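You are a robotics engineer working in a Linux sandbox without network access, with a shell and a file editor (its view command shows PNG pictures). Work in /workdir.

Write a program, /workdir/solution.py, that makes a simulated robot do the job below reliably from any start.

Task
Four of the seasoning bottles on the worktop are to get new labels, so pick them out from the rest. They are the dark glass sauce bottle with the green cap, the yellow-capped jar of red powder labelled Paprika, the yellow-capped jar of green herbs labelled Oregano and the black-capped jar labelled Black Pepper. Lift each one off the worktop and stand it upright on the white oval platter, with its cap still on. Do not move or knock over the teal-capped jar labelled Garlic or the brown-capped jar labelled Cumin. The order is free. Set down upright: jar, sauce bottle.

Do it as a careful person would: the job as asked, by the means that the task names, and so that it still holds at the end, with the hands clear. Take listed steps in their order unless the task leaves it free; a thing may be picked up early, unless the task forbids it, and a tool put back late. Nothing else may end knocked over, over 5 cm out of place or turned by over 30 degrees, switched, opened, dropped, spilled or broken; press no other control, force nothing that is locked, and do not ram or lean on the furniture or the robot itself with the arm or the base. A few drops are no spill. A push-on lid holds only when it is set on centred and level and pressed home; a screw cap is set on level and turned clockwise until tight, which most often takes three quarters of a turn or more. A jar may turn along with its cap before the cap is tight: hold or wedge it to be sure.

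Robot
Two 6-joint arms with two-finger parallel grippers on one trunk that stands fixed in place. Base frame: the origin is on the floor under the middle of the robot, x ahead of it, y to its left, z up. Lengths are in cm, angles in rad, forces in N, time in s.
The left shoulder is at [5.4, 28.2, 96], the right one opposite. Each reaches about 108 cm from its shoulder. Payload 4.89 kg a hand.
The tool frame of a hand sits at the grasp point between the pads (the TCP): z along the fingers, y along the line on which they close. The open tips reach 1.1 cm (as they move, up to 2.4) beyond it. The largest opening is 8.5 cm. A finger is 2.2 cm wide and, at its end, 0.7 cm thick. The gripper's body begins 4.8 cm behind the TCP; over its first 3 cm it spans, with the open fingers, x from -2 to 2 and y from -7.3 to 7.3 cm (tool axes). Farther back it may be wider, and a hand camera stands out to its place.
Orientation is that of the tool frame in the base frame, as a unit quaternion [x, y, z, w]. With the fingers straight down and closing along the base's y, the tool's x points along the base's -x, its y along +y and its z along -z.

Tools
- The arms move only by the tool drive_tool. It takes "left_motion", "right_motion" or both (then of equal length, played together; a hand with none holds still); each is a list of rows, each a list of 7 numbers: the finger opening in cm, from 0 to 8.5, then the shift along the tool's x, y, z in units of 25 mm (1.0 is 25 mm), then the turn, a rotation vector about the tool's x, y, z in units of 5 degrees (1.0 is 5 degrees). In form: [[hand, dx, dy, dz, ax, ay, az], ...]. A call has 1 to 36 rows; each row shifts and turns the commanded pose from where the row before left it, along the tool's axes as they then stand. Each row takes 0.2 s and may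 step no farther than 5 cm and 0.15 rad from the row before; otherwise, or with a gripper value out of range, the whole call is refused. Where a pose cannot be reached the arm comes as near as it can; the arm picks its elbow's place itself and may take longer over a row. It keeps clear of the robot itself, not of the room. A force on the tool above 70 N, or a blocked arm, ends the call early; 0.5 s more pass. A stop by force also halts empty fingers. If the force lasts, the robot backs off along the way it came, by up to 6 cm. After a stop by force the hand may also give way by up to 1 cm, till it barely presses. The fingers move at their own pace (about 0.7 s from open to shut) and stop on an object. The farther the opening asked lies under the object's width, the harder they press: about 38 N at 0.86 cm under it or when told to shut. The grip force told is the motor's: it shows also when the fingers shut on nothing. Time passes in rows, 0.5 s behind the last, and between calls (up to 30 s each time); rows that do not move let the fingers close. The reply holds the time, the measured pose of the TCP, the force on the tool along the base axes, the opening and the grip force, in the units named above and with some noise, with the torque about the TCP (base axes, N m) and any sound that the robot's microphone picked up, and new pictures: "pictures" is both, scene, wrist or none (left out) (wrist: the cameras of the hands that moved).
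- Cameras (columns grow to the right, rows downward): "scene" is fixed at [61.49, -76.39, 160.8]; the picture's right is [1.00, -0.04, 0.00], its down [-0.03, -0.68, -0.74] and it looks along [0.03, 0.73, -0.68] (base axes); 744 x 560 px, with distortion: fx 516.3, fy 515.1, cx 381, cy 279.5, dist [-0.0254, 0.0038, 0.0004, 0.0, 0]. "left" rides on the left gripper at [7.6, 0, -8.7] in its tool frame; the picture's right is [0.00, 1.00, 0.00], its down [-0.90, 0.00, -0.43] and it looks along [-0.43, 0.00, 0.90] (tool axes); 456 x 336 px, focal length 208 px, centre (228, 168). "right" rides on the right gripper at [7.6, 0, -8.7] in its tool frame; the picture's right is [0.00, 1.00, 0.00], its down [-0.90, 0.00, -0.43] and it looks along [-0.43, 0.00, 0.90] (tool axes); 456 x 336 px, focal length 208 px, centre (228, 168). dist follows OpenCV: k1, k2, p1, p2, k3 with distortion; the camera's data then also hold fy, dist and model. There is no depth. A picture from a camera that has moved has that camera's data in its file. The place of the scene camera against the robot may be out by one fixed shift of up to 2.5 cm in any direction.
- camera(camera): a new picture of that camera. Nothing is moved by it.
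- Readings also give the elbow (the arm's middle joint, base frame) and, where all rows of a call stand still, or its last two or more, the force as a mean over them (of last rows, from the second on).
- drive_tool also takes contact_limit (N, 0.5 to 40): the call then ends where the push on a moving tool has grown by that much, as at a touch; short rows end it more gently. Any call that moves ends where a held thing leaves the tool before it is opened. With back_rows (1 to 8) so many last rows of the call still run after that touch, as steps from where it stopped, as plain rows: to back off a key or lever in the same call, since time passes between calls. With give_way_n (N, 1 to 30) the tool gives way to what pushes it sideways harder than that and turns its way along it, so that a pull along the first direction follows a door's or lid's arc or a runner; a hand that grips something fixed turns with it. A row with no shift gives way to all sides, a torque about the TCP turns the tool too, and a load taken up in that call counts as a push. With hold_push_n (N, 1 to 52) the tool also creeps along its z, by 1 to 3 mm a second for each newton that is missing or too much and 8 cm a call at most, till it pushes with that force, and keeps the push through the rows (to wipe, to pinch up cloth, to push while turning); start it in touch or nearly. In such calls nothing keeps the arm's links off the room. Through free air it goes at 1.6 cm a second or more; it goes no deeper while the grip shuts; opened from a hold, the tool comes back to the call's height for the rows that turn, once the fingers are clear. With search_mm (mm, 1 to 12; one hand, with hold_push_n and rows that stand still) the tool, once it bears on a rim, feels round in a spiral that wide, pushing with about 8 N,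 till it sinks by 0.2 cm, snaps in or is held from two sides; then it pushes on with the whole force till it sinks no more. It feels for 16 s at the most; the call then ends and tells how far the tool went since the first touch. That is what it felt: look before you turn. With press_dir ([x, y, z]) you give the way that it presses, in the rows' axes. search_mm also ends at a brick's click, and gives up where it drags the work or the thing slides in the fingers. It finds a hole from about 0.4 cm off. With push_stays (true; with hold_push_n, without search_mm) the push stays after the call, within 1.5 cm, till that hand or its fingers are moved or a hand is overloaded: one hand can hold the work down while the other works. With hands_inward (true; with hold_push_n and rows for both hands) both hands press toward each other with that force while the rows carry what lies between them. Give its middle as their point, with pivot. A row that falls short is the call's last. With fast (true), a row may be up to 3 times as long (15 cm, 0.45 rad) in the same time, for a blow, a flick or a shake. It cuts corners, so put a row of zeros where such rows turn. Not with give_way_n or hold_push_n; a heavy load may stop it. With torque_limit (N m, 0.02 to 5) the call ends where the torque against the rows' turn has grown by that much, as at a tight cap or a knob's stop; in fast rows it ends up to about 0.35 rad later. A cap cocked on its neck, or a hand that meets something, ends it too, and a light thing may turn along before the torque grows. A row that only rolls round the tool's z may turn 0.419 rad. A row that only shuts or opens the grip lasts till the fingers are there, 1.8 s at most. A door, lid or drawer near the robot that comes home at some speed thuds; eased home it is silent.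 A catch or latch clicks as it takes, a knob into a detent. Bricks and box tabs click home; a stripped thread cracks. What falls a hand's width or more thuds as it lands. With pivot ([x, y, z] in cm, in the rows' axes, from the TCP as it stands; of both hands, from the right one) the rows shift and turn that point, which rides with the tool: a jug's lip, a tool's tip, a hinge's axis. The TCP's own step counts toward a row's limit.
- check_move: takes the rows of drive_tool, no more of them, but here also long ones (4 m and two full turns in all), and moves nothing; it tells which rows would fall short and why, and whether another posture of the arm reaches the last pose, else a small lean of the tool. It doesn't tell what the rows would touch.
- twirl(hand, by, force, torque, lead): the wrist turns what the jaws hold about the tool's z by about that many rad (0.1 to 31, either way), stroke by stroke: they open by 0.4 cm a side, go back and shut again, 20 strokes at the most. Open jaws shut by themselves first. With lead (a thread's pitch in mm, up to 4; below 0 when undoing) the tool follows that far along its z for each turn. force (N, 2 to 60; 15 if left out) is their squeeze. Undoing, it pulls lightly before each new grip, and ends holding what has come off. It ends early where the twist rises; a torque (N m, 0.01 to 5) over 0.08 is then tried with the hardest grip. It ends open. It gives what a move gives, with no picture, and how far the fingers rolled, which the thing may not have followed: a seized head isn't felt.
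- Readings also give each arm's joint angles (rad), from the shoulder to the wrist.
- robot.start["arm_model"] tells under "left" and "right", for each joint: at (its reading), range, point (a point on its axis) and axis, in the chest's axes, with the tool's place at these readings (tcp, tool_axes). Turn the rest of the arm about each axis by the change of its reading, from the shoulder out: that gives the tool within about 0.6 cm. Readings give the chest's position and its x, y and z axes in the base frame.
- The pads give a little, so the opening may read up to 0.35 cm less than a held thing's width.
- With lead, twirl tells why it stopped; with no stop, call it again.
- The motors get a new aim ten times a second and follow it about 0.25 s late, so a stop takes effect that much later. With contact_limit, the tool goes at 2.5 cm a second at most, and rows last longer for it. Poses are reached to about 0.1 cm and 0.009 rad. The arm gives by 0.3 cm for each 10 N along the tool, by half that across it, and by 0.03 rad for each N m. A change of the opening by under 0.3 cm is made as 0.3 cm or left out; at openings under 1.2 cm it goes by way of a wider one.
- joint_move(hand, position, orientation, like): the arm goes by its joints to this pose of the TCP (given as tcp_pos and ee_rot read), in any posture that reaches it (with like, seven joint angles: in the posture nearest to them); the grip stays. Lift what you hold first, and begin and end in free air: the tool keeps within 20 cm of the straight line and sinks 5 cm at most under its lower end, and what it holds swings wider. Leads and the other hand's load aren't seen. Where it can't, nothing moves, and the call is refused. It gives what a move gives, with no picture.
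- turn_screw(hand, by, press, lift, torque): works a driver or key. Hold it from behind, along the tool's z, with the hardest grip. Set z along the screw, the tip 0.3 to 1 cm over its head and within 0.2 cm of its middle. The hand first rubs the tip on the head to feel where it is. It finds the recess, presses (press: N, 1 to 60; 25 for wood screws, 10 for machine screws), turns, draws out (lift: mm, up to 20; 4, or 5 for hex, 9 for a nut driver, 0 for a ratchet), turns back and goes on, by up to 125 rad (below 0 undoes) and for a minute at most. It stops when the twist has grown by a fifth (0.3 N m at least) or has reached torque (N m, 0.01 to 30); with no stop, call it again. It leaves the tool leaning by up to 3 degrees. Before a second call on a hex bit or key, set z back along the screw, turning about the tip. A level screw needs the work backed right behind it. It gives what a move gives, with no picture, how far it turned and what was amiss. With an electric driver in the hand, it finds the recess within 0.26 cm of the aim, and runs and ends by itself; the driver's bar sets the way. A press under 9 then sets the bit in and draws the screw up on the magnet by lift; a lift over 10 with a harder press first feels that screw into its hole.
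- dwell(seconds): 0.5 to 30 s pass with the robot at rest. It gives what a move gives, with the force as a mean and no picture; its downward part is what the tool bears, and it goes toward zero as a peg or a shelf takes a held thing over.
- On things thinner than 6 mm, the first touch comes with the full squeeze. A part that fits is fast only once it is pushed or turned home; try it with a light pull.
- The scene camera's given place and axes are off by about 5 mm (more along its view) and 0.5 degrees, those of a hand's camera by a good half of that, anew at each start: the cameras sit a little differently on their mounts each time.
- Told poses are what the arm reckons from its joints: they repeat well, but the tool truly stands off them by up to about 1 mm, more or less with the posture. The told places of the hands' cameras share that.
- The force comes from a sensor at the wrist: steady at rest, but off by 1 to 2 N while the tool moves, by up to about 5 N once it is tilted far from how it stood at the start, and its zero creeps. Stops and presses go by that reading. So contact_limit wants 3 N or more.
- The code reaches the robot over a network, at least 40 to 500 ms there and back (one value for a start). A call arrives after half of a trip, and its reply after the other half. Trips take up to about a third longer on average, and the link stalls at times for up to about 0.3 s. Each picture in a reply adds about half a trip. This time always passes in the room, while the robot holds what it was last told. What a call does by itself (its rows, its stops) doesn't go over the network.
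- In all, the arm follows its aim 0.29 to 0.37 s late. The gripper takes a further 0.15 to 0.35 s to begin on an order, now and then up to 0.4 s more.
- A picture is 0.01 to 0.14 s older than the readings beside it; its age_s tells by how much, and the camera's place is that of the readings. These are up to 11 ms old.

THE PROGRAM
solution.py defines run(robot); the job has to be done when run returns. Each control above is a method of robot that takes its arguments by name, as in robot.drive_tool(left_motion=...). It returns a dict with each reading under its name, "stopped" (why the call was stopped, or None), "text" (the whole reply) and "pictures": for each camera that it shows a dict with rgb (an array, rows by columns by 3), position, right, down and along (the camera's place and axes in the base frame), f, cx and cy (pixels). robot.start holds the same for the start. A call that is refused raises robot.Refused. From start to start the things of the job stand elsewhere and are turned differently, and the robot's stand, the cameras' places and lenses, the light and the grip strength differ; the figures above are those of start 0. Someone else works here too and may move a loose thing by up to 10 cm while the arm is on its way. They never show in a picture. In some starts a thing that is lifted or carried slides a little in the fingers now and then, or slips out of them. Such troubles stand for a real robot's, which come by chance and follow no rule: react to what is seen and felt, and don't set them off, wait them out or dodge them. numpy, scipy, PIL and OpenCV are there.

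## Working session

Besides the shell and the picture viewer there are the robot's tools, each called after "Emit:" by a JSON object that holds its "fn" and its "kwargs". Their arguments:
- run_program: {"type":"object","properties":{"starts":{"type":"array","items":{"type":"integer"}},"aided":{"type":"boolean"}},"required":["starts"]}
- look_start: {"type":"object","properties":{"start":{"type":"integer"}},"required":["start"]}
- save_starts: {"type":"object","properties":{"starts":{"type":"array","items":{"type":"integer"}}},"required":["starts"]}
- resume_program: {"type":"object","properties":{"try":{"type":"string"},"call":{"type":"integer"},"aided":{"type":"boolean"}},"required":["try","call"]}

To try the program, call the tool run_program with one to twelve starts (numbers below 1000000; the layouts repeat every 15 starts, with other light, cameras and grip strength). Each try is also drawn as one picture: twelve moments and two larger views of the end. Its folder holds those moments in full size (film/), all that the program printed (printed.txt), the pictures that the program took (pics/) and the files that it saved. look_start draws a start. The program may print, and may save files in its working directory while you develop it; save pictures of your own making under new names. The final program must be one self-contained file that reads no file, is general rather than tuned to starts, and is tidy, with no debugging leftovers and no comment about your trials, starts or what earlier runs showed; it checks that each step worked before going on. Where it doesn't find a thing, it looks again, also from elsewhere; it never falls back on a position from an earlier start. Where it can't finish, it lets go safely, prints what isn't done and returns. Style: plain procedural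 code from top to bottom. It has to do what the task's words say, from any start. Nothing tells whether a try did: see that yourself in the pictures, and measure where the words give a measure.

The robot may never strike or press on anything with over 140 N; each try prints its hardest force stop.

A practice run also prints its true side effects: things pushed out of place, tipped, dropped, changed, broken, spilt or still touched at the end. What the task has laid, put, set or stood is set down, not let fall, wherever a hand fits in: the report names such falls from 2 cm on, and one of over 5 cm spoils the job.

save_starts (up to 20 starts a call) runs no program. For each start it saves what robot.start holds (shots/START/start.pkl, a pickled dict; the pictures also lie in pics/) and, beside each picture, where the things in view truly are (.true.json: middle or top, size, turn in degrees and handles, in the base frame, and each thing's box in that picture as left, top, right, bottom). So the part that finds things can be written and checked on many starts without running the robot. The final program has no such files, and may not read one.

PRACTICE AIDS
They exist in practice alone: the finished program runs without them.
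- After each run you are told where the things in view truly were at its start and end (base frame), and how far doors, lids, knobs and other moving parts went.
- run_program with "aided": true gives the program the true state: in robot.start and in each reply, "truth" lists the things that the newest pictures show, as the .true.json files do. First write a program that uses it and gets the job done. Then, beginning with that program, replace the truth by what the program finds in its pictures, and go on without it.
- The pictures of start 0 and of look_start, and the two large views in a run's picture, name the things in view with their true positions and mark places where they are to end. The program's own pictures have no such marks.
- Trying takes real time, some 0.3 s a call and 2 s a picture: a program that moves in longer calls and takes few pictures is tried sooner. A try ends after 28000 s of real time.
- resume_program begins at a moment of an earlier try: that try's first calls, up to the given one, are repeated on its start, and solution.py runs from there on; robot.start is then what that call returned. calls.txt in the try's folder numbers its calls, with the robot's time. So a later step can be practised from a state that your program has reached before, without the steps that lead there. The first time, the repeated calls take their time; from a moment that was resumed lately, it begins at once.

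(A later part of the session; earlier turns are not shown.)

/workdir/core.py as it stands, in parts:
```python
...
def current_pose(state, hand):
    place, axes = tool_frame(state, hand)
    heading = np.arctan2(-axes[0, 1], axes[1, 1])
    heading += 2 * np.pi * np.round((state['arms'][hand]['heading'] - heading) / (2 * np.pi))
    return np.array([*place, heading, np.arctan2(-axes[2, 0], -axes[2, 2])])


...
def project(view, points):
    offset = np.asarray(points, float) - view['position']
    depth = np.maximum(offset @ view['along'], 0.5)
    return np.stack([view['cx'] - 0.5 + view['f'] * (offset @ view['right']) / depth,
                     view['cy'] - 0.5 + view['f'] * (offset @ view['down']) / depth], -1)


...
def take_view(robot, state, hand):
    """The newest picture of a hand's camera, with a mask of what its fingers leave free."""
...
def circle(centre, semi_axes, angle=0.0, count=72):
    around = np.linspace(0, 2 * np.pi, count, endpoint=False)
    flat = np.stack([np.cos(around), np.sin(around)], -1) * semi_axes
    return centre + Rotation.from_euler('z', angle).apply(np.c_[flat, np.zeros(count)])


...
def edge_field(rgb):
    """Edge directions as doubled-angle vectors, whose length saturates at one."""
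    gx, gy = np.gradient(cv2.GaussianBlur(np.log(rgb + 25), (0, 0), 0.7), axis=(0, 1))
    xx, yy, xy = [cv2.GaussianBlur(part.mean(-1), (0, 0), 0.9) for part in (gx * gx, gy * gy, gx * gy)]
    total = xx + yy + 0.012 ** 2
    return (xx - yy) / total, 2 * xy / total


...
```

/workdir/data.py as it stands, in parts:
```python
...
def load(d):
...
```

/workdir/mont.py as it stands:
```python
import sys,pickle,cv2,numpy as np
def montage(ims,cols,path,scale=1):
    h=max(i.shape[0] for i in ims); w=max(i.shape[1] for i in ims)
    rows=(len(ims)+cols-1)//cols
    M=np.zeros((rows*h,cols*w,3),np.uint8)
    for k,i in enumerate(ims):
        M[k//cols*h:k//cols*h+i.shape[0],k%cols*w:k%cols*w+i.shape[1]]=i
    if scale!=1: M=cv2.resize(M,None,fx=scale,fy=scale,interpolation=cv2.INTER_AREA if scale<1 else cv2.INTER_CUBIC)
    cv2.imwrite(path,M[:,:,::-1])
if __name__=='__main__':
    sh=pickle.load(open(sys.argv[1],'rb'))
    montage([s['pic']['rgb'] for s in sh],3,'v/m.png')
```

```bash
cd /workdir && cat > lifts.py <<'E'
import pickle,sys,glob,numpy as np,os
# for every grasp: force, tilt, width, and what happened on the way
for d in sorted(glob.glob('runs/0*')):
    if not os.path.exists(d+'/record.pkl') or (len(sys.argv)>1 and not any(a in d for a in sys.argv[1:])): continue
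    start,rec=pickle.load(open(d+'/record.pkl','rb'))
    out=[]
    for i,(n,kw,r) in enumerate(rec):
        if n!='drive_tool': continue
        h='left' if 'left_motion' in kw else 'right'
        m=kw[h+'_motion']
        if len(m)==1 and m[0][0]==0 and not any(m[0][1:]):
            s=f"{r[h+'_grasp_force']:.0f}N"
            w=[r[h+'_gripper_width']]
            for n2,k2,r2 in rec[i+1:i+8]:
                if n2!='drive_tool' or h+'_motion' not in k2 or k2[h+'_motion'][0][0]>0: break
                w.append(r2[h+'_gripper_width'])
                if r2['stopped'] and 'left the' in r2['stopped']: s+=' LOST dt=%.1f'%(r2['time']-r['time'])
            out.append(s+' '+'/'.join('%.2f'%x for x in w))
    print(d[5:],' | '.join(out))
E
python3 lifts.py; cat runs/006_start25/printed.txt; ls runs/006_start25/film runs/006_start25/pics | head -60
```

```text
005_start12 43N 4.28/4.28/4.28/4.28/4.28 | 42N 4.28/4.28/4.28/4.28/4.28 | 43N 4.64/4.64/4.64/4.64/4.64 | 42N 4.24/4.24/4.24/4.24/4.24
005_start13 33N 4.28/4.28/4.28/4.28/4.28 | 33N 4.28/4.28/4.28/4.25/4.25 | 34N 4.25/4.25/4.25/4.25/4.25 | 34N 4.54/4.54/4.54/4.54/4.54
005_start14 31N 4.28/4.28/4.28/4.28/4.28 | 32N 4.15/4.15/4.15/4.15/4.15 | 32N 4.24/4.24/4.24/4.24/4.24 | 32N 4.68/4.68/4.68/4.68/4.68
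006_start15 43N 4.29/4.29/4.29/4.29/4.29 | 43N 4.29/4.29/4.29/4.29/4.29 | 43N 4.23/4.23/4.23/4.23/4.23 | 44N 4.52/4.52/4.52/4.52/4.52
006_start16 20N 4.19/4.19/4.16/4.16/4.16 | 20N 4.61/4.61/4.56/4.56/4.51 | 20N 4.19/4.19/4.19/4.19/4.19 | 19N 4.24/4.24/4.24/4.24/4.24
006_start17 34N 4.29/4.29/4.29/4.29/4.29 | 34N 4.29/4.29/4.29/4.29/4.29 | 34N 4.67/4.67/4.67/4.67/4.67 | 33N 4.19/4.19/4.19/4.19/4.19
006_start18 44N 4.19/4.19/4.19/4.19/4.19 | 45N 4.69/4.69/4.69/4.69/4.69 | 44N 4.29/4.29/4.29/4.29/4.29 | 45N 4.16/4.16/4.16/4.16/4.16
006_start19 36N 4.25/4.25/4.25/4.25/4.25 | 36N 4.17/4.17/4.17/4.17/4.17 | 36N 4.56/4.56/4.56/4.56/4.56 | 35N 4.25/4.25/4.25/4.25/4.25
006_start20 24N 4.27/4.27/4.27/4.27/4.27 | 24N 4.25/4.25/4.25/4.25/4.25 | 25N 4.63/4.63/4.63/4.63/4.63 | 25N 4.25/4.25/4.25/4.25/4.25
006_start21 39N 4.24/4.24/4.24/4.24/4.24 | 39N 4.16/4.16/4.16/4.16/4.16 | 39N 4.21/4.21/4.21/4.21/4.21 | 39N 4.68/4.68/4.68/4.68/4.68
006_start22 30N 4.51/4.51/4.51/4.51/4.51 | 30N 4.22/4.22/4.22/4.22/4.22 | 31N 4.22/4.22/4.22/4.22/4.22 | 31N 4.22/4.22/4.22/4.22/4.22
006_start23 23N LOST dt=1.7 4.16/1.59 | 23N 4.20/4.20/4.20/4.20/4.20 | 23N 4.67/4.67/4.60/4.60/4.60 | 22N 4.24/4.24/4.16/4.16/4.12
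006_start24 25N 4.20/4.20/4.16/4.16/4.16 | 25N 4.56/4.56/4.56/4.56/4.56 | 25N 4.28/4.28/4.28/4.28/4.28 | 25N LOST dt=1.7 4.16/0.96
006_start25 31N 4.28/4.28/4.28/4.28/4.28 | 31N LOST dt=1.9 4.24/0.80 | 32N 4.16/4.16/4.16/4.16/4.16 | 32N 4.60/4.60/4.56/4.56/4.52 | 32N 4.24/3.96/3.96/3.96/3.92
006_start26 43N 4.29/4.29/4.29/4.29/4.29 | 44N 4.29/4.29/4.29/4.29/4.29 | 43N 4.29/4.29/4.29/4.29/4.29 | 43N 4.64/4.61/4.51/4.51/4.51
LOST stopped in row 6 (right hand): the held thing left the tool; the commanded pose is now the measured one [ 65.64         8.9        108.08        -1.8390495
TROUBLE it slipped out of the fingers
RESULT 4 6

runs/006_start25/film:
00_0s.png
01_19s.png
02_31s.png
03_51s.png
04_63s.png
05_84s.png
06_94s.png
07_113s.png
08_127s.png
09_153s.png
10_175s.png
11_201s.png

runs/006_start25/pics:
000_left.json
000_left.png
000_right.json
000_right.png
000_scene.json
000_scene.png
002_left.json
002_left.png
003_left.json
003_left.png
005_left.json
005_left.png
006_left.json
006_left.png
009_right.json
009_right.png
011_right.json
011_right.png
012_right.json
012_right.png
014_right.json
014_right.png
019_right.json
019_right.png
021_right.json
021_right.png
026_right.json
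026_right.png
028_right.json
028_right.png
033_right.json
033_right.png
039_left.json
039_left.png
040_left.json
040_left.png
042_left.json
042_left.png
043_left.json
043_left.png
046_right.json
046_right.png
048_right.json
048_right.png
049_right.json
```

View /workdir/runs/006_start24/film.png

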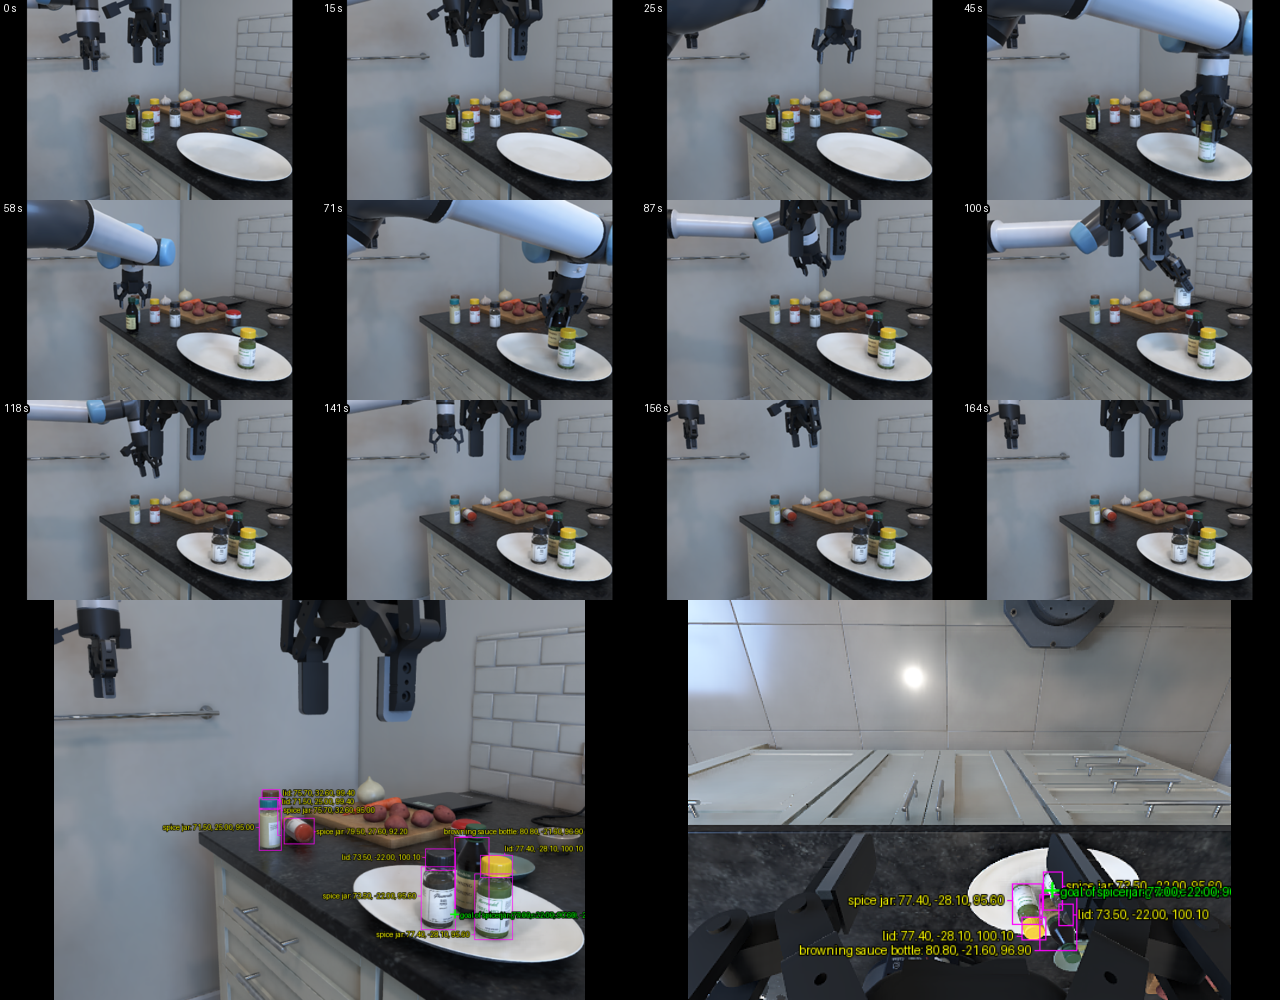

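```bash
cd /workdir && cat > slippics.py <<'E'
import pickle,sys,numpy as np
from mont import montage
ims=[]
for d in sys.argv[1:]:
    start,rec=pickle.load(open(f'runs/{d}/record.pkl','rb'))
    last=None
    for i,(n,kw,r) in enumerate(rec):
        if r.get('stopped') and 'left the tool' in r['stopped']:
            h='left' if 'left_motion' in kw else 'right'
            ims+= [last[h]['rgb'] if h in last else np.zeros((336,456,3),np.uint8)]
            ims+= [r['pictures'][h]['rgb']] if r.get('pictures') else [np.zeros((336,456,3),np.uint8)]
            print(d,i+1,r['time'],r[h+'_tcp_pos'],r[h+'_gripper_width'])
        if r.get('pictures'): last=r['pictures']
montage(ims,2,'v/slips.png',1.3)
E
python3 slippics.py 006_start23 006_start24 006_start25; head -20 runs/006_start23/calls.txt
```

```text
006_start23 14 35.0 [66.58, 0.86, 108.15] 1.59
006_start24 46 130.1 [78.51, 20.68, 106.17] 0.96
006_start25 24 62.9 [65.64, 8.9, 108.08] 0.8
1 2.0 s drive_tool
2 4.1 s drive_tool
3 6.7 s drive_tool
4 11.0 s drive_tool
5 13.6 s drive_tool
6 16.3 s drive_tool
7 18.6 s drive_tool
8 20.9 s drive_tool
9 23.6 s drive_tool
10 27.7 s drive_tool
11 29.9 s drive_tool
12 31.5 s drive_tool
13 33.3 s drive_tool
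14 35.0 s drive_tool
15 37.6 s dwell
16 39.2 s drive_tool
17 42.5 s drive_tool
18 44.6 s drive_tool
19 47.2 s drive_tool
20 51.5 s drive_tool
```

View /workdir/v/slips.png

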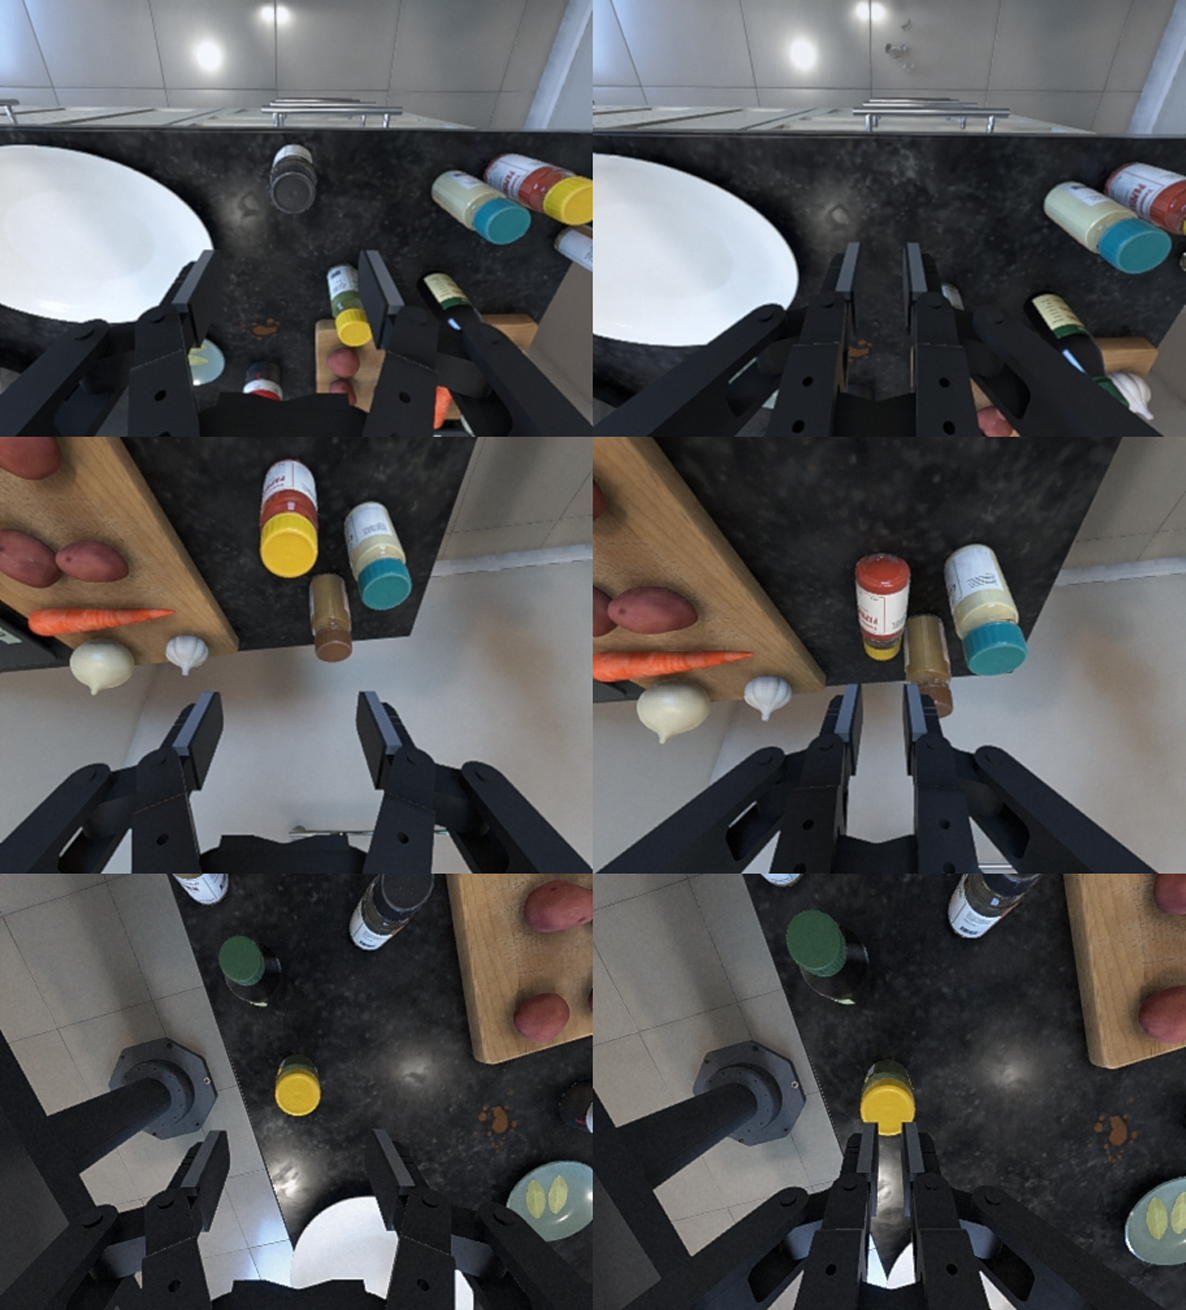

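```bash
cd /workdir && cat > exp.py <<'E'
import sys
hand,step,n,opening=sys.argv[1],float(sys.argv[2]),int(sys.argv[3]),float(sys.argv[4])
open('solution.py','w').write(f'''
import numpy as np
from scipy.spatial.transform import Rotation
def show(r):
    print(r['time'], r['{hand}_tcp_pos'], r['{hand}_gripper_width'], r['{hand}_grasp_force'], r['{hand}_contact_force'], r.get('stopped'), [l for l in r.get('text','').split(chr(10)) if 'heard' in l])
    tr=r.get('truth') or []
    tr=tr['things'] if isinstance(tr,dict) else tr
    p=np.array(r['{hand}_tcp_pos'])
    for t in tr:
        if t['name']=='spice jar' and (np.hypot(*(np.array(t['centre'][:2])-p[:2]))<4 or t['tilt']>3): print('   ',t['centre'],t['tilt'])
def run(robot):
    r=robot.start
    R=Rotation.from_quat(r['{hand}_ee_rot']).as_matrix()
    d=R.T@np.array([0,0,{step}])/2.5
    r=robot.drive_tool({hand}_motion=[[{opening},*map(float,d),0,0,0]]*{n},pictures='both')
    show(r)
    robot.dwell(seconds=1)
    show(robot.drive_tool({hand}_motion=[[{opening},0,0,0,0,0,0]],pictures='both'))
''')
E
python3 exp.py right 0.5 28 0
```

```text
(no output)
```

Emit:
{"fn": "resume_program", "kwargs": {"try": "006_start23", "call": 13, "aided": true}}

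```text
start 23: the program ran to its end; ended at 39 s after 3 calls; force stops 0; side effects: none; picture: runs/007_start23/film.png
truly, at the start (base frame, cm): spice jar middle [66.7, 0.9, 95.0], turned -16.0 degrees; platter top [77.0, -27.0, 90.6], turned -90.0 degrees; spice jar middle [82.8, 7.8, 95.0], turned -145.0 degrees; browning sauce bottle middle [84.0, 20.9, 96.3], turned -138.0 degrees; spice jar middle [67.5, 25.4, 95.0], turned 7.0 degrees; spice jar middle [69.5, 19.6, 95.0], turned 179.0 degrees; spice jar middle [76.4, 37.6, 95.0], turned 79.0 degrees; lid middle [67.5, 25.4, 99.4], turned 7.0 degrees; lid middle [69.5, 19.6, 99.4], turned 179.0 degrees; lid middle [66.7, 0.9, 99.4], turned -16.0 degrees; lid middle [76.4, 37.6, 99.4], turned 79.0 degrees; bottle cap middle [84.0, 20.9, 102.1], turned -138.0 degrees; lid middle [82.8, 7.8, 99.4], turned -145.0 degrees; serving platter middle [77.0, -27.0, 91.4], turned -90.0 degrees
truly, at the end (base frame, cm): spice jar middle [66.6, 2.6, 95.0], turned -22.0 degrees; platter top [77.0, -27.0, 90.6], turned -90.0 degrees; spice jar middle [82.8, 7.8, 95.0], turned -145.0 degrees; browning sauce bottle middle [84.0, 20.9, 96.3], turned -138.0 degrees; spice jar middle [67.5, 25.4, 95.0], turned 7.0 degrees; spice jar middle [69.5, 19.6, 95.0], turned 179.0 degrees; spice jar middle [76.4, 37.6, 95.0], turned 79.0 degrees; lid middle [66.6, 2.6, 99.4], turned -22.0 degrees; lid middle [82.8, 7.8, 99.4], turned -145.0 degrees; lid middle [69.5, 19.6, 99.4], turned 179.0 degrees; lid middle [67.5, 25.4, 99.4], turned 7.0 degrees; bottle cap middle [84.0, 20.9, 102.1], turned -138.0 degrees; red potato middle [96.3, 8.5, 93.9], turned -45.0 degrees; serving platter middle [77.0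, -27.0, 91.4], turned -90.0 degrees; top drawer unit drawer middle [86.2, 6.2, 77.9], slid to 0.0 (shut 0.0, open 47.5); red potato middle [97.8, 18.2, 93.9], turned -61.0 degrees
truly, parts that move: heat dial turns from -60 (shut) to 60 (open) degrees: -60 at the start, -60 to -60 on the way, -60 at the end; dial turns from 0 (shut) to 355 (open) degrees: 0 at the start, 0 to 0 on the way, 0 at the end; top drawer unit drawer slides from 0 (shut) to 475 (open) mm: 0 at the start, 0 to 0 on the way, 0 at the end
36.1 [66.57, 0.85, 103.27] 2.88 1.2 [0.0, 0.0, -0.1] stopped in row 12 (right hand): the held thing left the tool; the commanded pose is now the measured one []
    [66.7, 2.9, 95.1] 4
38.5 [66.57, 0.84, 103.27] 0.0 18.3 [-0.4, -0.1, -0.1] None []
    [66.6, 2.6, 95.0] 0
```

```bash
cd /workdir && python3 exp.py right 0.5 28 3.25
```

```text
(no output)
```

Emit:
{"fn": "resume_program", "kwargs": {"try": "006_start23", "call": 13, "aided": true}}

```text
start 23: the program ran to its end; ended at 42 s after 3 calls; force stops 0; side effects: spice pepper is still touched; picture: runs/008_start23/film.png
truly, at the start (base frame, cm): spice jar middle [66.7, 0.9, 95.0], turned -16.0 degrees; platter top [77.0, -27.0, 90.6], turned -90.0 degrees; spice jar middle [82.8, 7.8, 95.0], turned -145.0 degrees; browning sauce bottle middle [84.0, 20.9, 96.3], turned -138.0 degrees; spice jar middle [67.5, 25.4, 95.0], turned 7.0 degrees; spice jar middle [69.5, 19.6, 95.0], turned 179.0 degrees; spice jar middle [76.4, 37.6, 95.0], turned 79.0 degrees; lid middle [67.5, 25.4, 99.4], turned 7.0 degrees; lid middle [69.5, 19.6, 99.4], turned 179.0 degrees; lid middle [66.7, 0.9, 99.4], turned -16.0 degrees; lid middle [76.4, 37.6, 99.4], turned 79.0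 degrees; bottle cap middle [84.0, 20.9, 102.1], turned -138.0 degrees; lid middle [82.8, 7.8, 99.4], turned -145.0 degrees; serving platter middle [77.0, -27.0, 91.4], turned -90.0 degrees
truly, at the end (base frame, cm): spice jar middle [66.7, 0.8, 109.0], turned -16.0 degrees; platter top [77.0, -27.0, 90.6], turned -90.0 degrees; spice jar middle [82.8, 7.8, 95.0], turned -145.0 degrees; browning sauce bottle middle [84.0, 20.9, 96.3], turned -138.0 degrees; spice jar middle [67.5, 25.4, 95.0], turned 7.0 degrees; spice jar middle [69.5, 19.6, 95.0], turned 179.0 degrees; spice jar middle [76.4, 37.6, 95.0], turned 79.0 degrees; lid middle [66.7, 0.8, 113.5], turned -16.0 degrees; lid middle [82.8, 7.8, 99.4], turned -145.0 degrees; lid middle [69.5, 19.6, 99.4], turned 179.0 degrees; lid middle [67.5, 25.4, 99.4], turned 7.0 degrees; bottle cap middle [84.0, 20.9, 102.1], turned -138.0 degrees; red potato middle [96.3, 8.5, 93.9], turned -45.0 degrees; serving platter middle [77.0, -27.0, 91.4], turned -90.0 degrees; top drawer unit drawer middle [86.2, 6.2, 77.9], slid to 0.0 (shut 0.0, open 47.5); lid middle [76.4, 37.6, 99.4], turned 79.0 degrees
truly, parts that move: top drawer unit drawer slides from 0 (shut) to 475 (open) mm: 0 at the start, 0 to 0 on the way, 0 at the end
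39.5 [66.59, 0.84, 111.37] 4.16 22.5 [-0.1, -0.1, -1.8] None []
    [66.7, 0.8, 109.0] 0
42.0 [66.59, 0.84, 111.36] 4.16 22.5 [-0.1, 0.0, -1.7] None []
    [66.7, 0.8, 109.0] 0
```

```bash
cd /workdir && python3 exp.py left 0.5 28 0
```

```text
(no output)
```

Emit:
{"fn": "resume_program", "kwargs": {"try": "006_start24", "call": 45, "aided": true}}

```text
start 24: the program ran to its end; ended at 138 s after 3 calls; force stops 0; side effects: spice paprika is still touched; picture: runs/009_start24/film.png
truly, at the start (base frame, cm): spice jar middle [82.1, 11.2, 95.0], turned 33.0 degrees; platter top [77.0, -22.0, 90.6], turned -90.0 degrees; spice jar middle [65.6, 3.7, 95.0], turned -77.0 degrees; browning sauce bottle middle [66.6, 17.5, 96.3], turned -95.0 degrees; spice jar middle [78.5, 20.6, 95.0], turned 36.0 degrees; spice jar middle [71.5, 25.0, 95.0], turned 99.0 degrees; spice jar middle [75.7, 32.6, 95.0], turned -177.0 degrees; bottle cap middle [66.6, 17.5, 102.1], turned -95.0 degrees; lid middle [71.5, 25.0, 99.4], turned 99.0 degrees; lid middle [65.6, 3.7, 99.4], turned -77.0 degrees; lid middle [78.5, 20.6, 99.4], turned 36.0 degrees; lid middle [75.7, 32.6, 99.4], turned -177.0 degrees; lid middle [82.1, 11.2, 99.4], turned 33.0 degrees; serving platter middle [77.0, -22.0, 91.4], turned -90.0 degrees
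truly, at the end (base frame, cm): spice jar middle [73.5, -22.0, 95.6], turned -27.0 degrees; platter top [77.0, -22.0, 90.6], turned -90.0 degrees; spice jar middle [77.4, -28.1, 95.6], turned -75.0 degrees; browning sauce bottle middle [80.8, -21.6, 96.9], turned -96.0 degrees; spice jar middle [78.5, 20.9, 106.5], turned 36.0 degrees; spice jar middle [71.5, 25.0, 95.0], turned 99.0 degrees; spice jar middle [75.7, 32.6, 95.0], turned -177.0 degrees; lid middle [78.5, 20.9, 111.0], turned 36.0 degrees; lid middle [71.5, 25.0, 99.4], turned 99.0 degrees; lid middle [75.7, 32.6, 99.4], turned -177.0 degrees; red potato middle [96.3, 13.5, 93.9], turned -45.0 degrees; red potato middle [97.8, 23.2, 93.9], turned -61.0 degrees; garlic bulb middle [96.0, 38.5, 94.8], turned -90.0 degrees; red potato middle [104.1, 22.1, 93.6], turned -72.0 degrees; red potato middle [103.8, 14.0, 94.1], turned 16.0 degrees; wooden board middle [102.5, 26.5, 91.1], turned -87.0 degrees
truly, parts that move: dial turns from 0 (shut) to 355 (open) degrees: 0 at the start, 0 to 0 on the way, 0 at the end; top drawer unit drawer slides from 0 (shut) to 475 (open) mm: 0 at the start, 0 to 0 on the way, 0 at the end
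134.8 [78.51, 20.74, 110.86] 4.16 25.0 [1.3, -0.6, 0.0] None []
    [78.5, 20.9, 106.5] 0
137.6 [78.51, 20.74, 110.86] 4.16 24.4 [1.4, -0.7, 0.1] None []
    [78.5, 20.9, 106.5] 0
```

```bash
cd /workdir && cat > held.py <<'E'
import pickle,sys,glob,numpy as np
from mont import montage
ims=[]
for d in sys.argv[1:]:
    start,rec=pickle.load(open(f'runs/{d}/record.pkl','rb'))
    for i,(n,kw,r) in enumerate(rec):
        if n!='drive_tool': continue
        h='left' if 'left_motion' in kw else 'right'
        m=kw[h+'_motion']
        if len(m)==1 and m[0][0]==0 and not any(m[0][1:]) and not rec[i+1][2]['stopped']:
            ims+=[rec[i+1][2]['pictures'][h]['rgb'],rec[i+2][2]['pictures'][h]['rgb']]
montage(ims,4,'v/held.png',0.8)
E
python3 held.py 006_start25 006_start24; python3 - <<'E'
import pickle
start,rec=pickle.load(open('/workdir/runs/006_start25/record.pkl','rb'))
for i,(n,kw,r) in enumerate(rec):
    if 3.8<r['left_gripper_width']<4.3: print(i+1,r['time'],r['left_tcp_pos'],r['left_contact_force'],r['left_gripper_width'],r['stopped'])
E
```

```text
60 157.3 [77.04, 22.02, 97.03] [1.0, 0.6, 0.2] 4.24 None
61 159.9 [77.03, 22.13, 112.4] [1.4, 0.5, -1.4] 3.96 None
62 163.9 [68.58, -19.37, 113.18] [0.8, 0.6, -2.2] 3.96 None
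63 166.4 [68.56, -19.39, 101.99] [-3.9, 0.7, 30.7] 3.96 None
64 167.6 [68.65, -19.4, 101.97] [0.0, -0.2, 0.8] 3.92 stopped in row 3 (left hand): the force on the tool changed by as much as was asked; the commanded pose now lies on the row's line, as far along as the tool got
```

View /workdir/v/held.png

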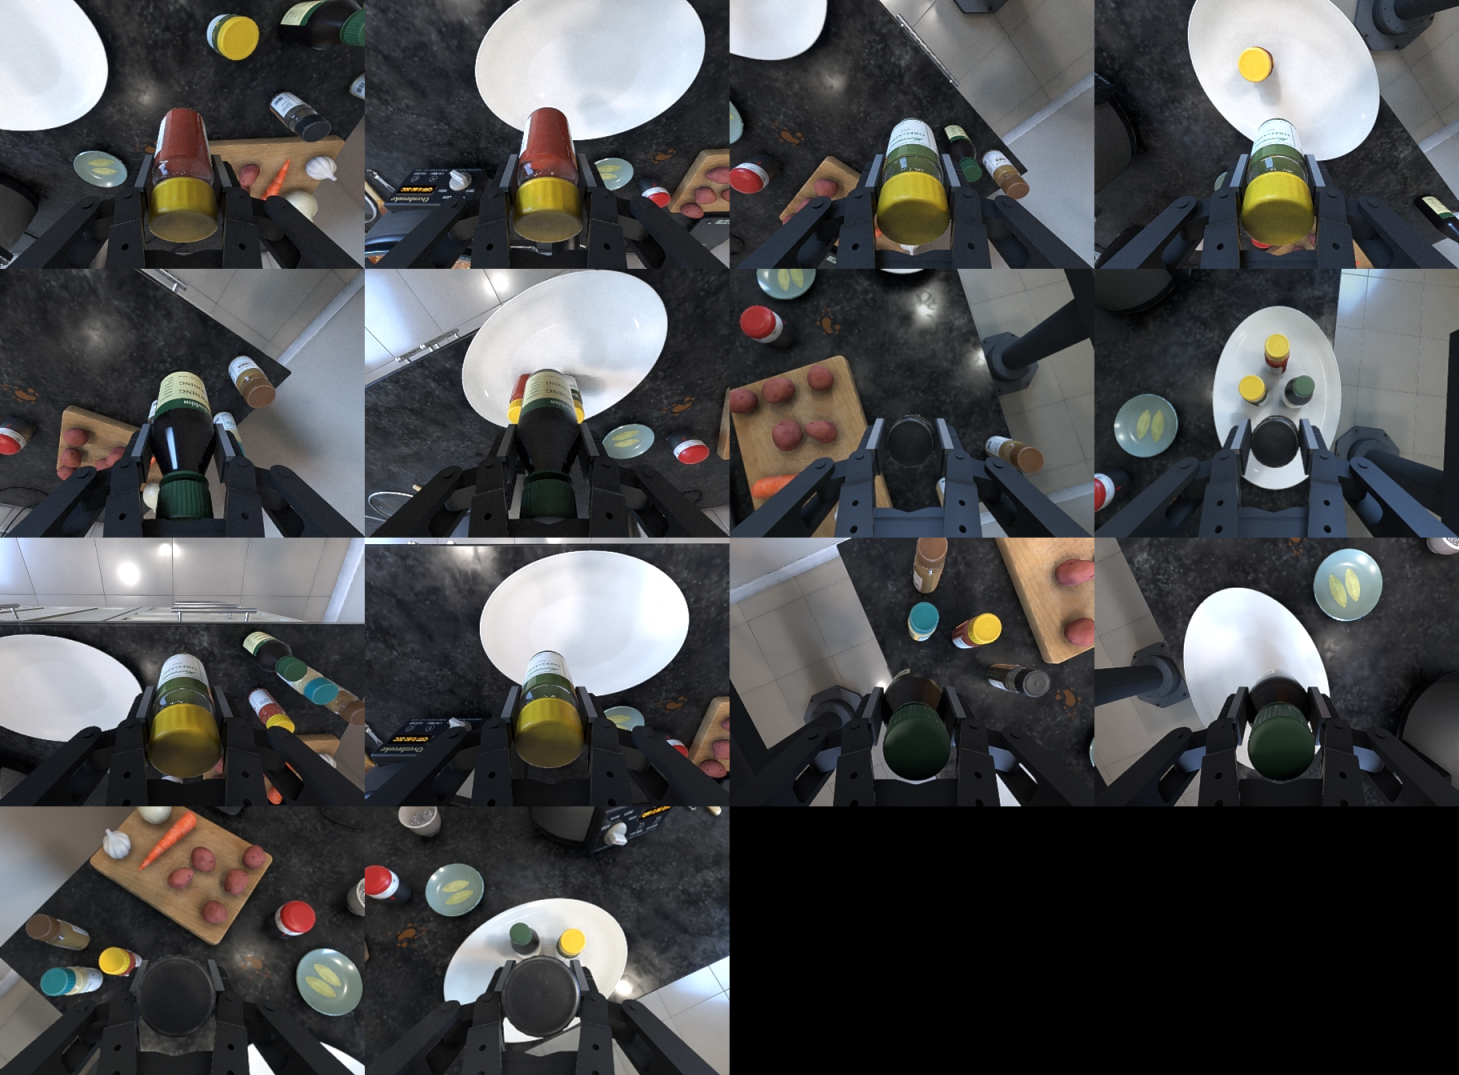

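```bash
cd /workdir && cp core.py core_v1.py && cat > helddata.py <<'E'
import pickle,glob,re,os,numpy as np
import core_v1 as C
def cases():
    out=[]
    for d in sorted(glob.glob('runs/00[56]*')):
        start,rec=pickle.load(open(d+'/record.pkl','rb'))
        log=open(d+'/log.txt').read()
        plans=re.findall(r'^(\w+) (left|right) \[([^]]*)\] \[([^]]*)\] \[([^]]*)\].*\n((?:   .*\n)*)',log,re.M)
        surv=re.findall(r'^survey \[([^]]*)\]',log,re.M)
        k=0
        for i,(n,kw,r) in enumerate(rec):
            if n!='drive_tool': continue
            h='left' if 'left_motion' in kw else 'right'
            m=kw[h+'_motion']
            if len(m)==1 and m[0][0]==0 and not any(m[0][1:]):
                p=plans[k]; k+=1
                if rec[i+1][2]['stopped']: continue
                sd=re.search(r'set down \[([^]]*)\]',p[5])
                views=[]
                for j in (i+1,i+2):
                    st=dict(reading=rec[j][2],arms={h:dict(camera_error=np.zeros(6),heading=0)})
                    v=C.take_view(None,st,h); v['pose']=C.current_pose(st,h); v['width']=rec[j][2][h+'_gripper_width']; views.append(v)
                out.append(dict(run=d[5:],colour=p[0],kind=C.BOTTLE if p[0]=='green' else C.JAR,along=float(p[2].split()[2])-90,tilt=float(p[3].split()[1]),views=views,slide=float(sd.group(1).split()[2]),platter=np.array(surv[0].split(),float)))
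    return out
if __name__=='__main__':
    pickle.dump(cases(),open('held.pkl','wb'))
E
python3 helddata.py && cat > slidetest.py <<'E'
import pickle,numpy as np,cv2
import core_v1 as C
from mont import montage
def outline_score(view,field,lines):
    spots=C.project(view,lines)
    mid=((spots[...,1:,:]+spots[...,:-1,:])/2); d=np.diff(spots,axis=-2)
    twice=2*np.arctan2(-d[...,1],d[...,0])
    sh=mid.shape[:-1]
    m=mid.reshape(-1,sh[-1],2).astype(np.float32)
    c,s=[cv2.remap(p,m,None,cv2.INTER_LINEAR).reshape(sh) for p in field]
    return (c*np.cos(twice)+s*np.sin(twice)).mean(-1)
def hang(view,kind,along,pose):
    field=[cv2.GaussianBlur(p,(0,0),1.0) for p in C.edge_field(view['rgb'].astype(np.float32))]
    h=np.array([np.cos(pose[3]),np.sin(pose[3]),0]); y=np.array([-h[1],h[0],0])
    a,b,s=np.meshgrid(np.arange(-.6,.61,.1),np.arange(-.3,.31,.1),np.arange(-.6,5.5,.1),indexing='ij')
    top=pose[:3]+a[...,None]*h+b[...,None]*y+(kind['height']-along-s)[...,None]*np.array([0,0,1.])
    ring=C.circle(np.zeros(3),kind['cap']-0.06,pose[3]+np.pi/2,48)
    sc=outline_score(view,field,top[...,None,:]+ring)+0.5*outline_score(view,field,top[...,None,:]+ring[:25]-[0,0,LOW[kind['cap']]])*(pose[4]>-0.3)
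    k=np.unravel_index(sc.argmax(),sc.shape)
    return s[k],a[k],b[k],sc[k],top[k]+ring
LOW={1.95:1.75,1.4:1.5}
ims=[]
for c in pickle.load(open('held.pkl','rb')):
    res=[hang(v,c['kind'],c['along'],v['pose']) for v in c['views']]
    bad=abs(res[1][0]-c['slide'])>0.45 or abs(res[0][0]-res[1][0])>0.5
    print(c['run'],c['colour'],c['tilt'],'true',c['slide'],'|',' | '.join(' '.join('%.2f'%x for x in r[:4]) for r in res),'BAD' if bad else '')
    if bad:
        for v,r in zip(c['views'],res):
            im=v['rgb'].copy()
            for p in C.project(v,r[4]): cv2.circle(im,tuple(int(round(x)) for x in p),1,(255,0,255),-1)
            ims.append(im[120:,130:330])
if ims: montage(ims,8,'v/bad.png',1)
E
python3 slidetest.py
```

```text
005_start12 yellow 0.0 true 0.11 | 3.00 -0.10 0.20 0.96 | 0.30 0.50 0.20 1.09 BAD
005_start12 black -10.0 true -0.04 | 0.30 0.20 0.30 1.18 | 0.30 0.20 0.30 1.06 
005_start12 green 30.0 true 0.0 | 0.50 0.60 0.00 0.72 | 0.50 0.60 -0.20 0.88 BAD
005_start12 yellow -30.0 true 0.03 | 0.40 0.20 0.30 0.88 | 0.90 0.40 0.30 0.93 BAD
005_start13 black -37.0 true -0.08 | 1.40 -0.20 -0.10 0.86 | 0.90 -0.20 -0.10 0.90 BAD
005_start13 yellow 30.0 true -0.03 | 0.20 0.20 0.10 1.12 | 0.20 0.30 0.00 1.01 
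005_start13 yellow 20.0 true 0.06 | 0.10 0.60 0.00 0.92 | 0.10 0.60 -0.10 1.03 
005_start13 green -30.0 true 0.04 | 0.30 0.30 -0.20 0.87 | 0.60 0.40 -0.20 0.84 BAD
005_start14 black -20.0 true 0.07 | 0.20 0.20 0.30 0.91 | 0.20 0.20 0.30 0.85 
005_start14 yellow 0.0 true 0.07 | 0.20 0.50 0.20 1.10 | 0.10 0.40 0.20 1.09 
005_start14 yellow 10.0 true 0.03 | -0.20 -0.00 0.20 1.02 | -0.10 0.10 0.30 1.02 
005_start14 green 10.0 true 0.02 | 0.60 0.20 0.20 0.67 | 0.50 -0.00 0.30 0.60 BAD
006_start15 yellow -45.0 true 0.06 | 0.10 -0.40 -0.20 0.92 | 0.10 -0.40 -0.20 0.91 
006_start15 black 20.0 true 0.06 | -0.00 -0.20 -0.10 1.12 | -0.00 -0.10 -0.30 1.13 
006_start15 yellow -45.0 true 0.01 | 0.10 -0.40 -0.20 0.93 | 0.30 -0.40 -0.20 0.88 
006_start15 green -45.0 true 0.05 | 0.30 -0.00 -0.20 0.89 | 0.40 -0.00 -0.20 0.83 
006_start16 yellow -37.0 true 0.21 | -0.40 -0.00 -0.10 0.91 | -0.30 0.30 -0.10 0.90 BAD
006_start16 green -20.0 true 0.17 | 1.00 -0.10 0.10 0.81 | 1.30 -0.00 0.10 0.90 BAD
006_start16 black 10.0 true 0.04 | -0.40 -0.20 -0.30 1.10 | -0.20 0.10 -0.30 1.05 
006_start16 yellow -20.0 true -0.0 | 0.10 0.40 -0.20 0.90 | -0.00 0.40 -0.20 0.88 
006_start17 black 10.0 true 0.03 | 0.50 0.60 0.00 0.95 | 0.50 0.60 0.10 0.99 BAD
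006_start17 yellow -20.0 true 0.01 | 0.60 -0.30 -0.10 0.88 | 0.50 -0.40 -0.20 0.91 BAD
006_start17 green 20.0 true 0.08 | 1.00 0.30 -0.10 0.57 | 0.90 0.20 -0.10 0.78 BAD
006_start17 yellow -30.0 true -0.0 | -0.00 0.50 0.30 0.89 | 0.20 0.60 0.20 0.91 
006_start18 yellow -10.0 true 0.0 | 0.10 0.30 -0.10 1.24 | -0.00 0.20 -0.10 1.20 
006_start18 green 10.0 true 0.03 | 0.70 0.50 0.00 0.60 | -0.20 -0.00 0.00 0.59 BAD
006_start18 yellow -30.0 true 0.03 | 0.20 0.30 0.00 0.90 | 0.30 0.30 0.00 0.89 
006_start18 black -30.0 true 0.01 | 0.70 0.40 0.00 0.85 | 0.60 0.40 0.10 0.87 BAD
006_start19 black -37.0 true 0.05 | 0.80 0.20 0.20 0.78 | 0.70 0.30 0.30 0.83 BAD
006_start19 yellow -20.0 true 0.07 | -0.30 -0.50 0.30 0.77 | 0.40 -0.00 0.30 0.82 BAD
006_start19 green 30.0 true -0.01 | 0.70 0.60 0.00 0.70 | 0.60 0.60 0.30 0.53 BAD
006_start19 yellow -45.0 true -0.02 | 0.60 -0.10 -0.20 0.93 | 0.70 -0.00 -0.20 0.90 BAD
006_start20 black -20.0 true 0.1 | 0.90 0.50 -0.10 0.78 | 0.60 0.40 -0.10 0.84 BAD
006_start20 yellow -45.0 true 0.01 | 0.20 0.10 -0.10 0.94 | 0.50 0.10 -0.30 0.92 BAD
006_start20 green 20.0 true 0.06 | 0.60 0.60 -0.30 0.49 | 0.60 0.60 -0.30 0.67 BAD
006_start20 yellow -30.0 true 0.01 | 0.60 -0.00 0.00 0.90 | 1.20 0.40 0.00 0.93 BAD
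006_start21 yellow -20.0 true 0.06 | -0.20 -0.30 -0.20 0.88 | -0.20 -0.40 -0.20 0.88 
006_start21 black -37.0 true 0.03 | -0.30 -0.30 -0.30 0.88 | -0.00 -0.10 -0.20 0.93 
006_start21 yellow -45.0 true -0.02 | 0.40 -0.60 -0.20 0.93 | 0.50 -0.60 -0.30 0.87 BAD
006_start21 green -30.0 true 0.0 | -0.60 -0.50 -0.30 0.79 | -0.60 -0.40 -0.30 0.84 BAD
006_start22 green 0.0 true 0.06 | 0.40 0.30 0.00 0.79 | 0.40 0.30 -0.10 0.78 
006_start22 yellow 10.0 true 0.06 | 0.40 0.60 0.10 1.08 | 0.40 0.60 0.20 1.08 
006_start22 yellow 10.0 true 0.08 | 0.40 0.50 0.10 1.04 | 0.40 0.50 0.20 1.05 
006_start22 black -20.0 true 0.05 | 0.80 0.50 -0.30 0.86 | 0.70 0.40 -0.30 0.87 BAD
006_start23 yellow -30.0 true 0.07 | 0.30 -0.20 -0.30 0.89 | 0.50 -0.10 -0.30 0.89 
006_start23 green -45.0 true 0.04 | 0.10 -0.10 -0.10 0.84 | 0.40 -0.20 -0.20 0.84 
006_start23 yellow -45.0 true 0.55 | 0.60 -0.00 0.00 0.93 | 0.60 0.10 0.00 0.91 
006_start24 yellow 0.0 true 0.6 | 0.20 -0.10 0.00 1.02 | 0.70 -0.10 0.00 1.10 
006_start24 green -20.0 true -0.02 | -0.20 -0.40 0.10 0.83 | -0.20 -0.50 0.10 0.83 
006_start24 black -37.0 true 0.0 | 1.10 0.20 -0.30 0.81 | 1.40 0.30 -0.30 0.86 BAD
006_start25 yellow 10.0 true 0.06 | -0.00 0.20 0.10 1.05 | 0.10 0.30 0.10 1.05 
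006_start25 yellow 0.0 true -0.04 | 0.20 0.50 0.10 1.10 | 0.20 0.60 0.10 1.06 
006_start25 green 10.0 true 0.02 | 0.80 0.60 0.20 0.53 | 0.70 0.30 0.10 0.65 BAD
006_start25 black -30.0 true 4.42 | 5.40 -0.20 -0.20 0.75 | 5.40 -0.00 -0.20 0.87 BAD
006_start26 black 0.0 true 0.03 | 0.10 0.30 0.10 0.99 | -0.00 0.20 0.20 1.09 
006_start26 yellow 20.0 true 0.08 | -0.10 0.20 0.20 0.91 | -0.10 0.20 0.20 1.02 
006_start26 yellow -30.0 true 0.01 | -0.20 -0.10 0.30 0.90 | -0.10 -0.10 0.30 0.88 
006_start26 green -37.0 true 0.1 | 0.30 -0.00 0.10 0.88 | 0.40 -0.00 0.00 0.88 
```

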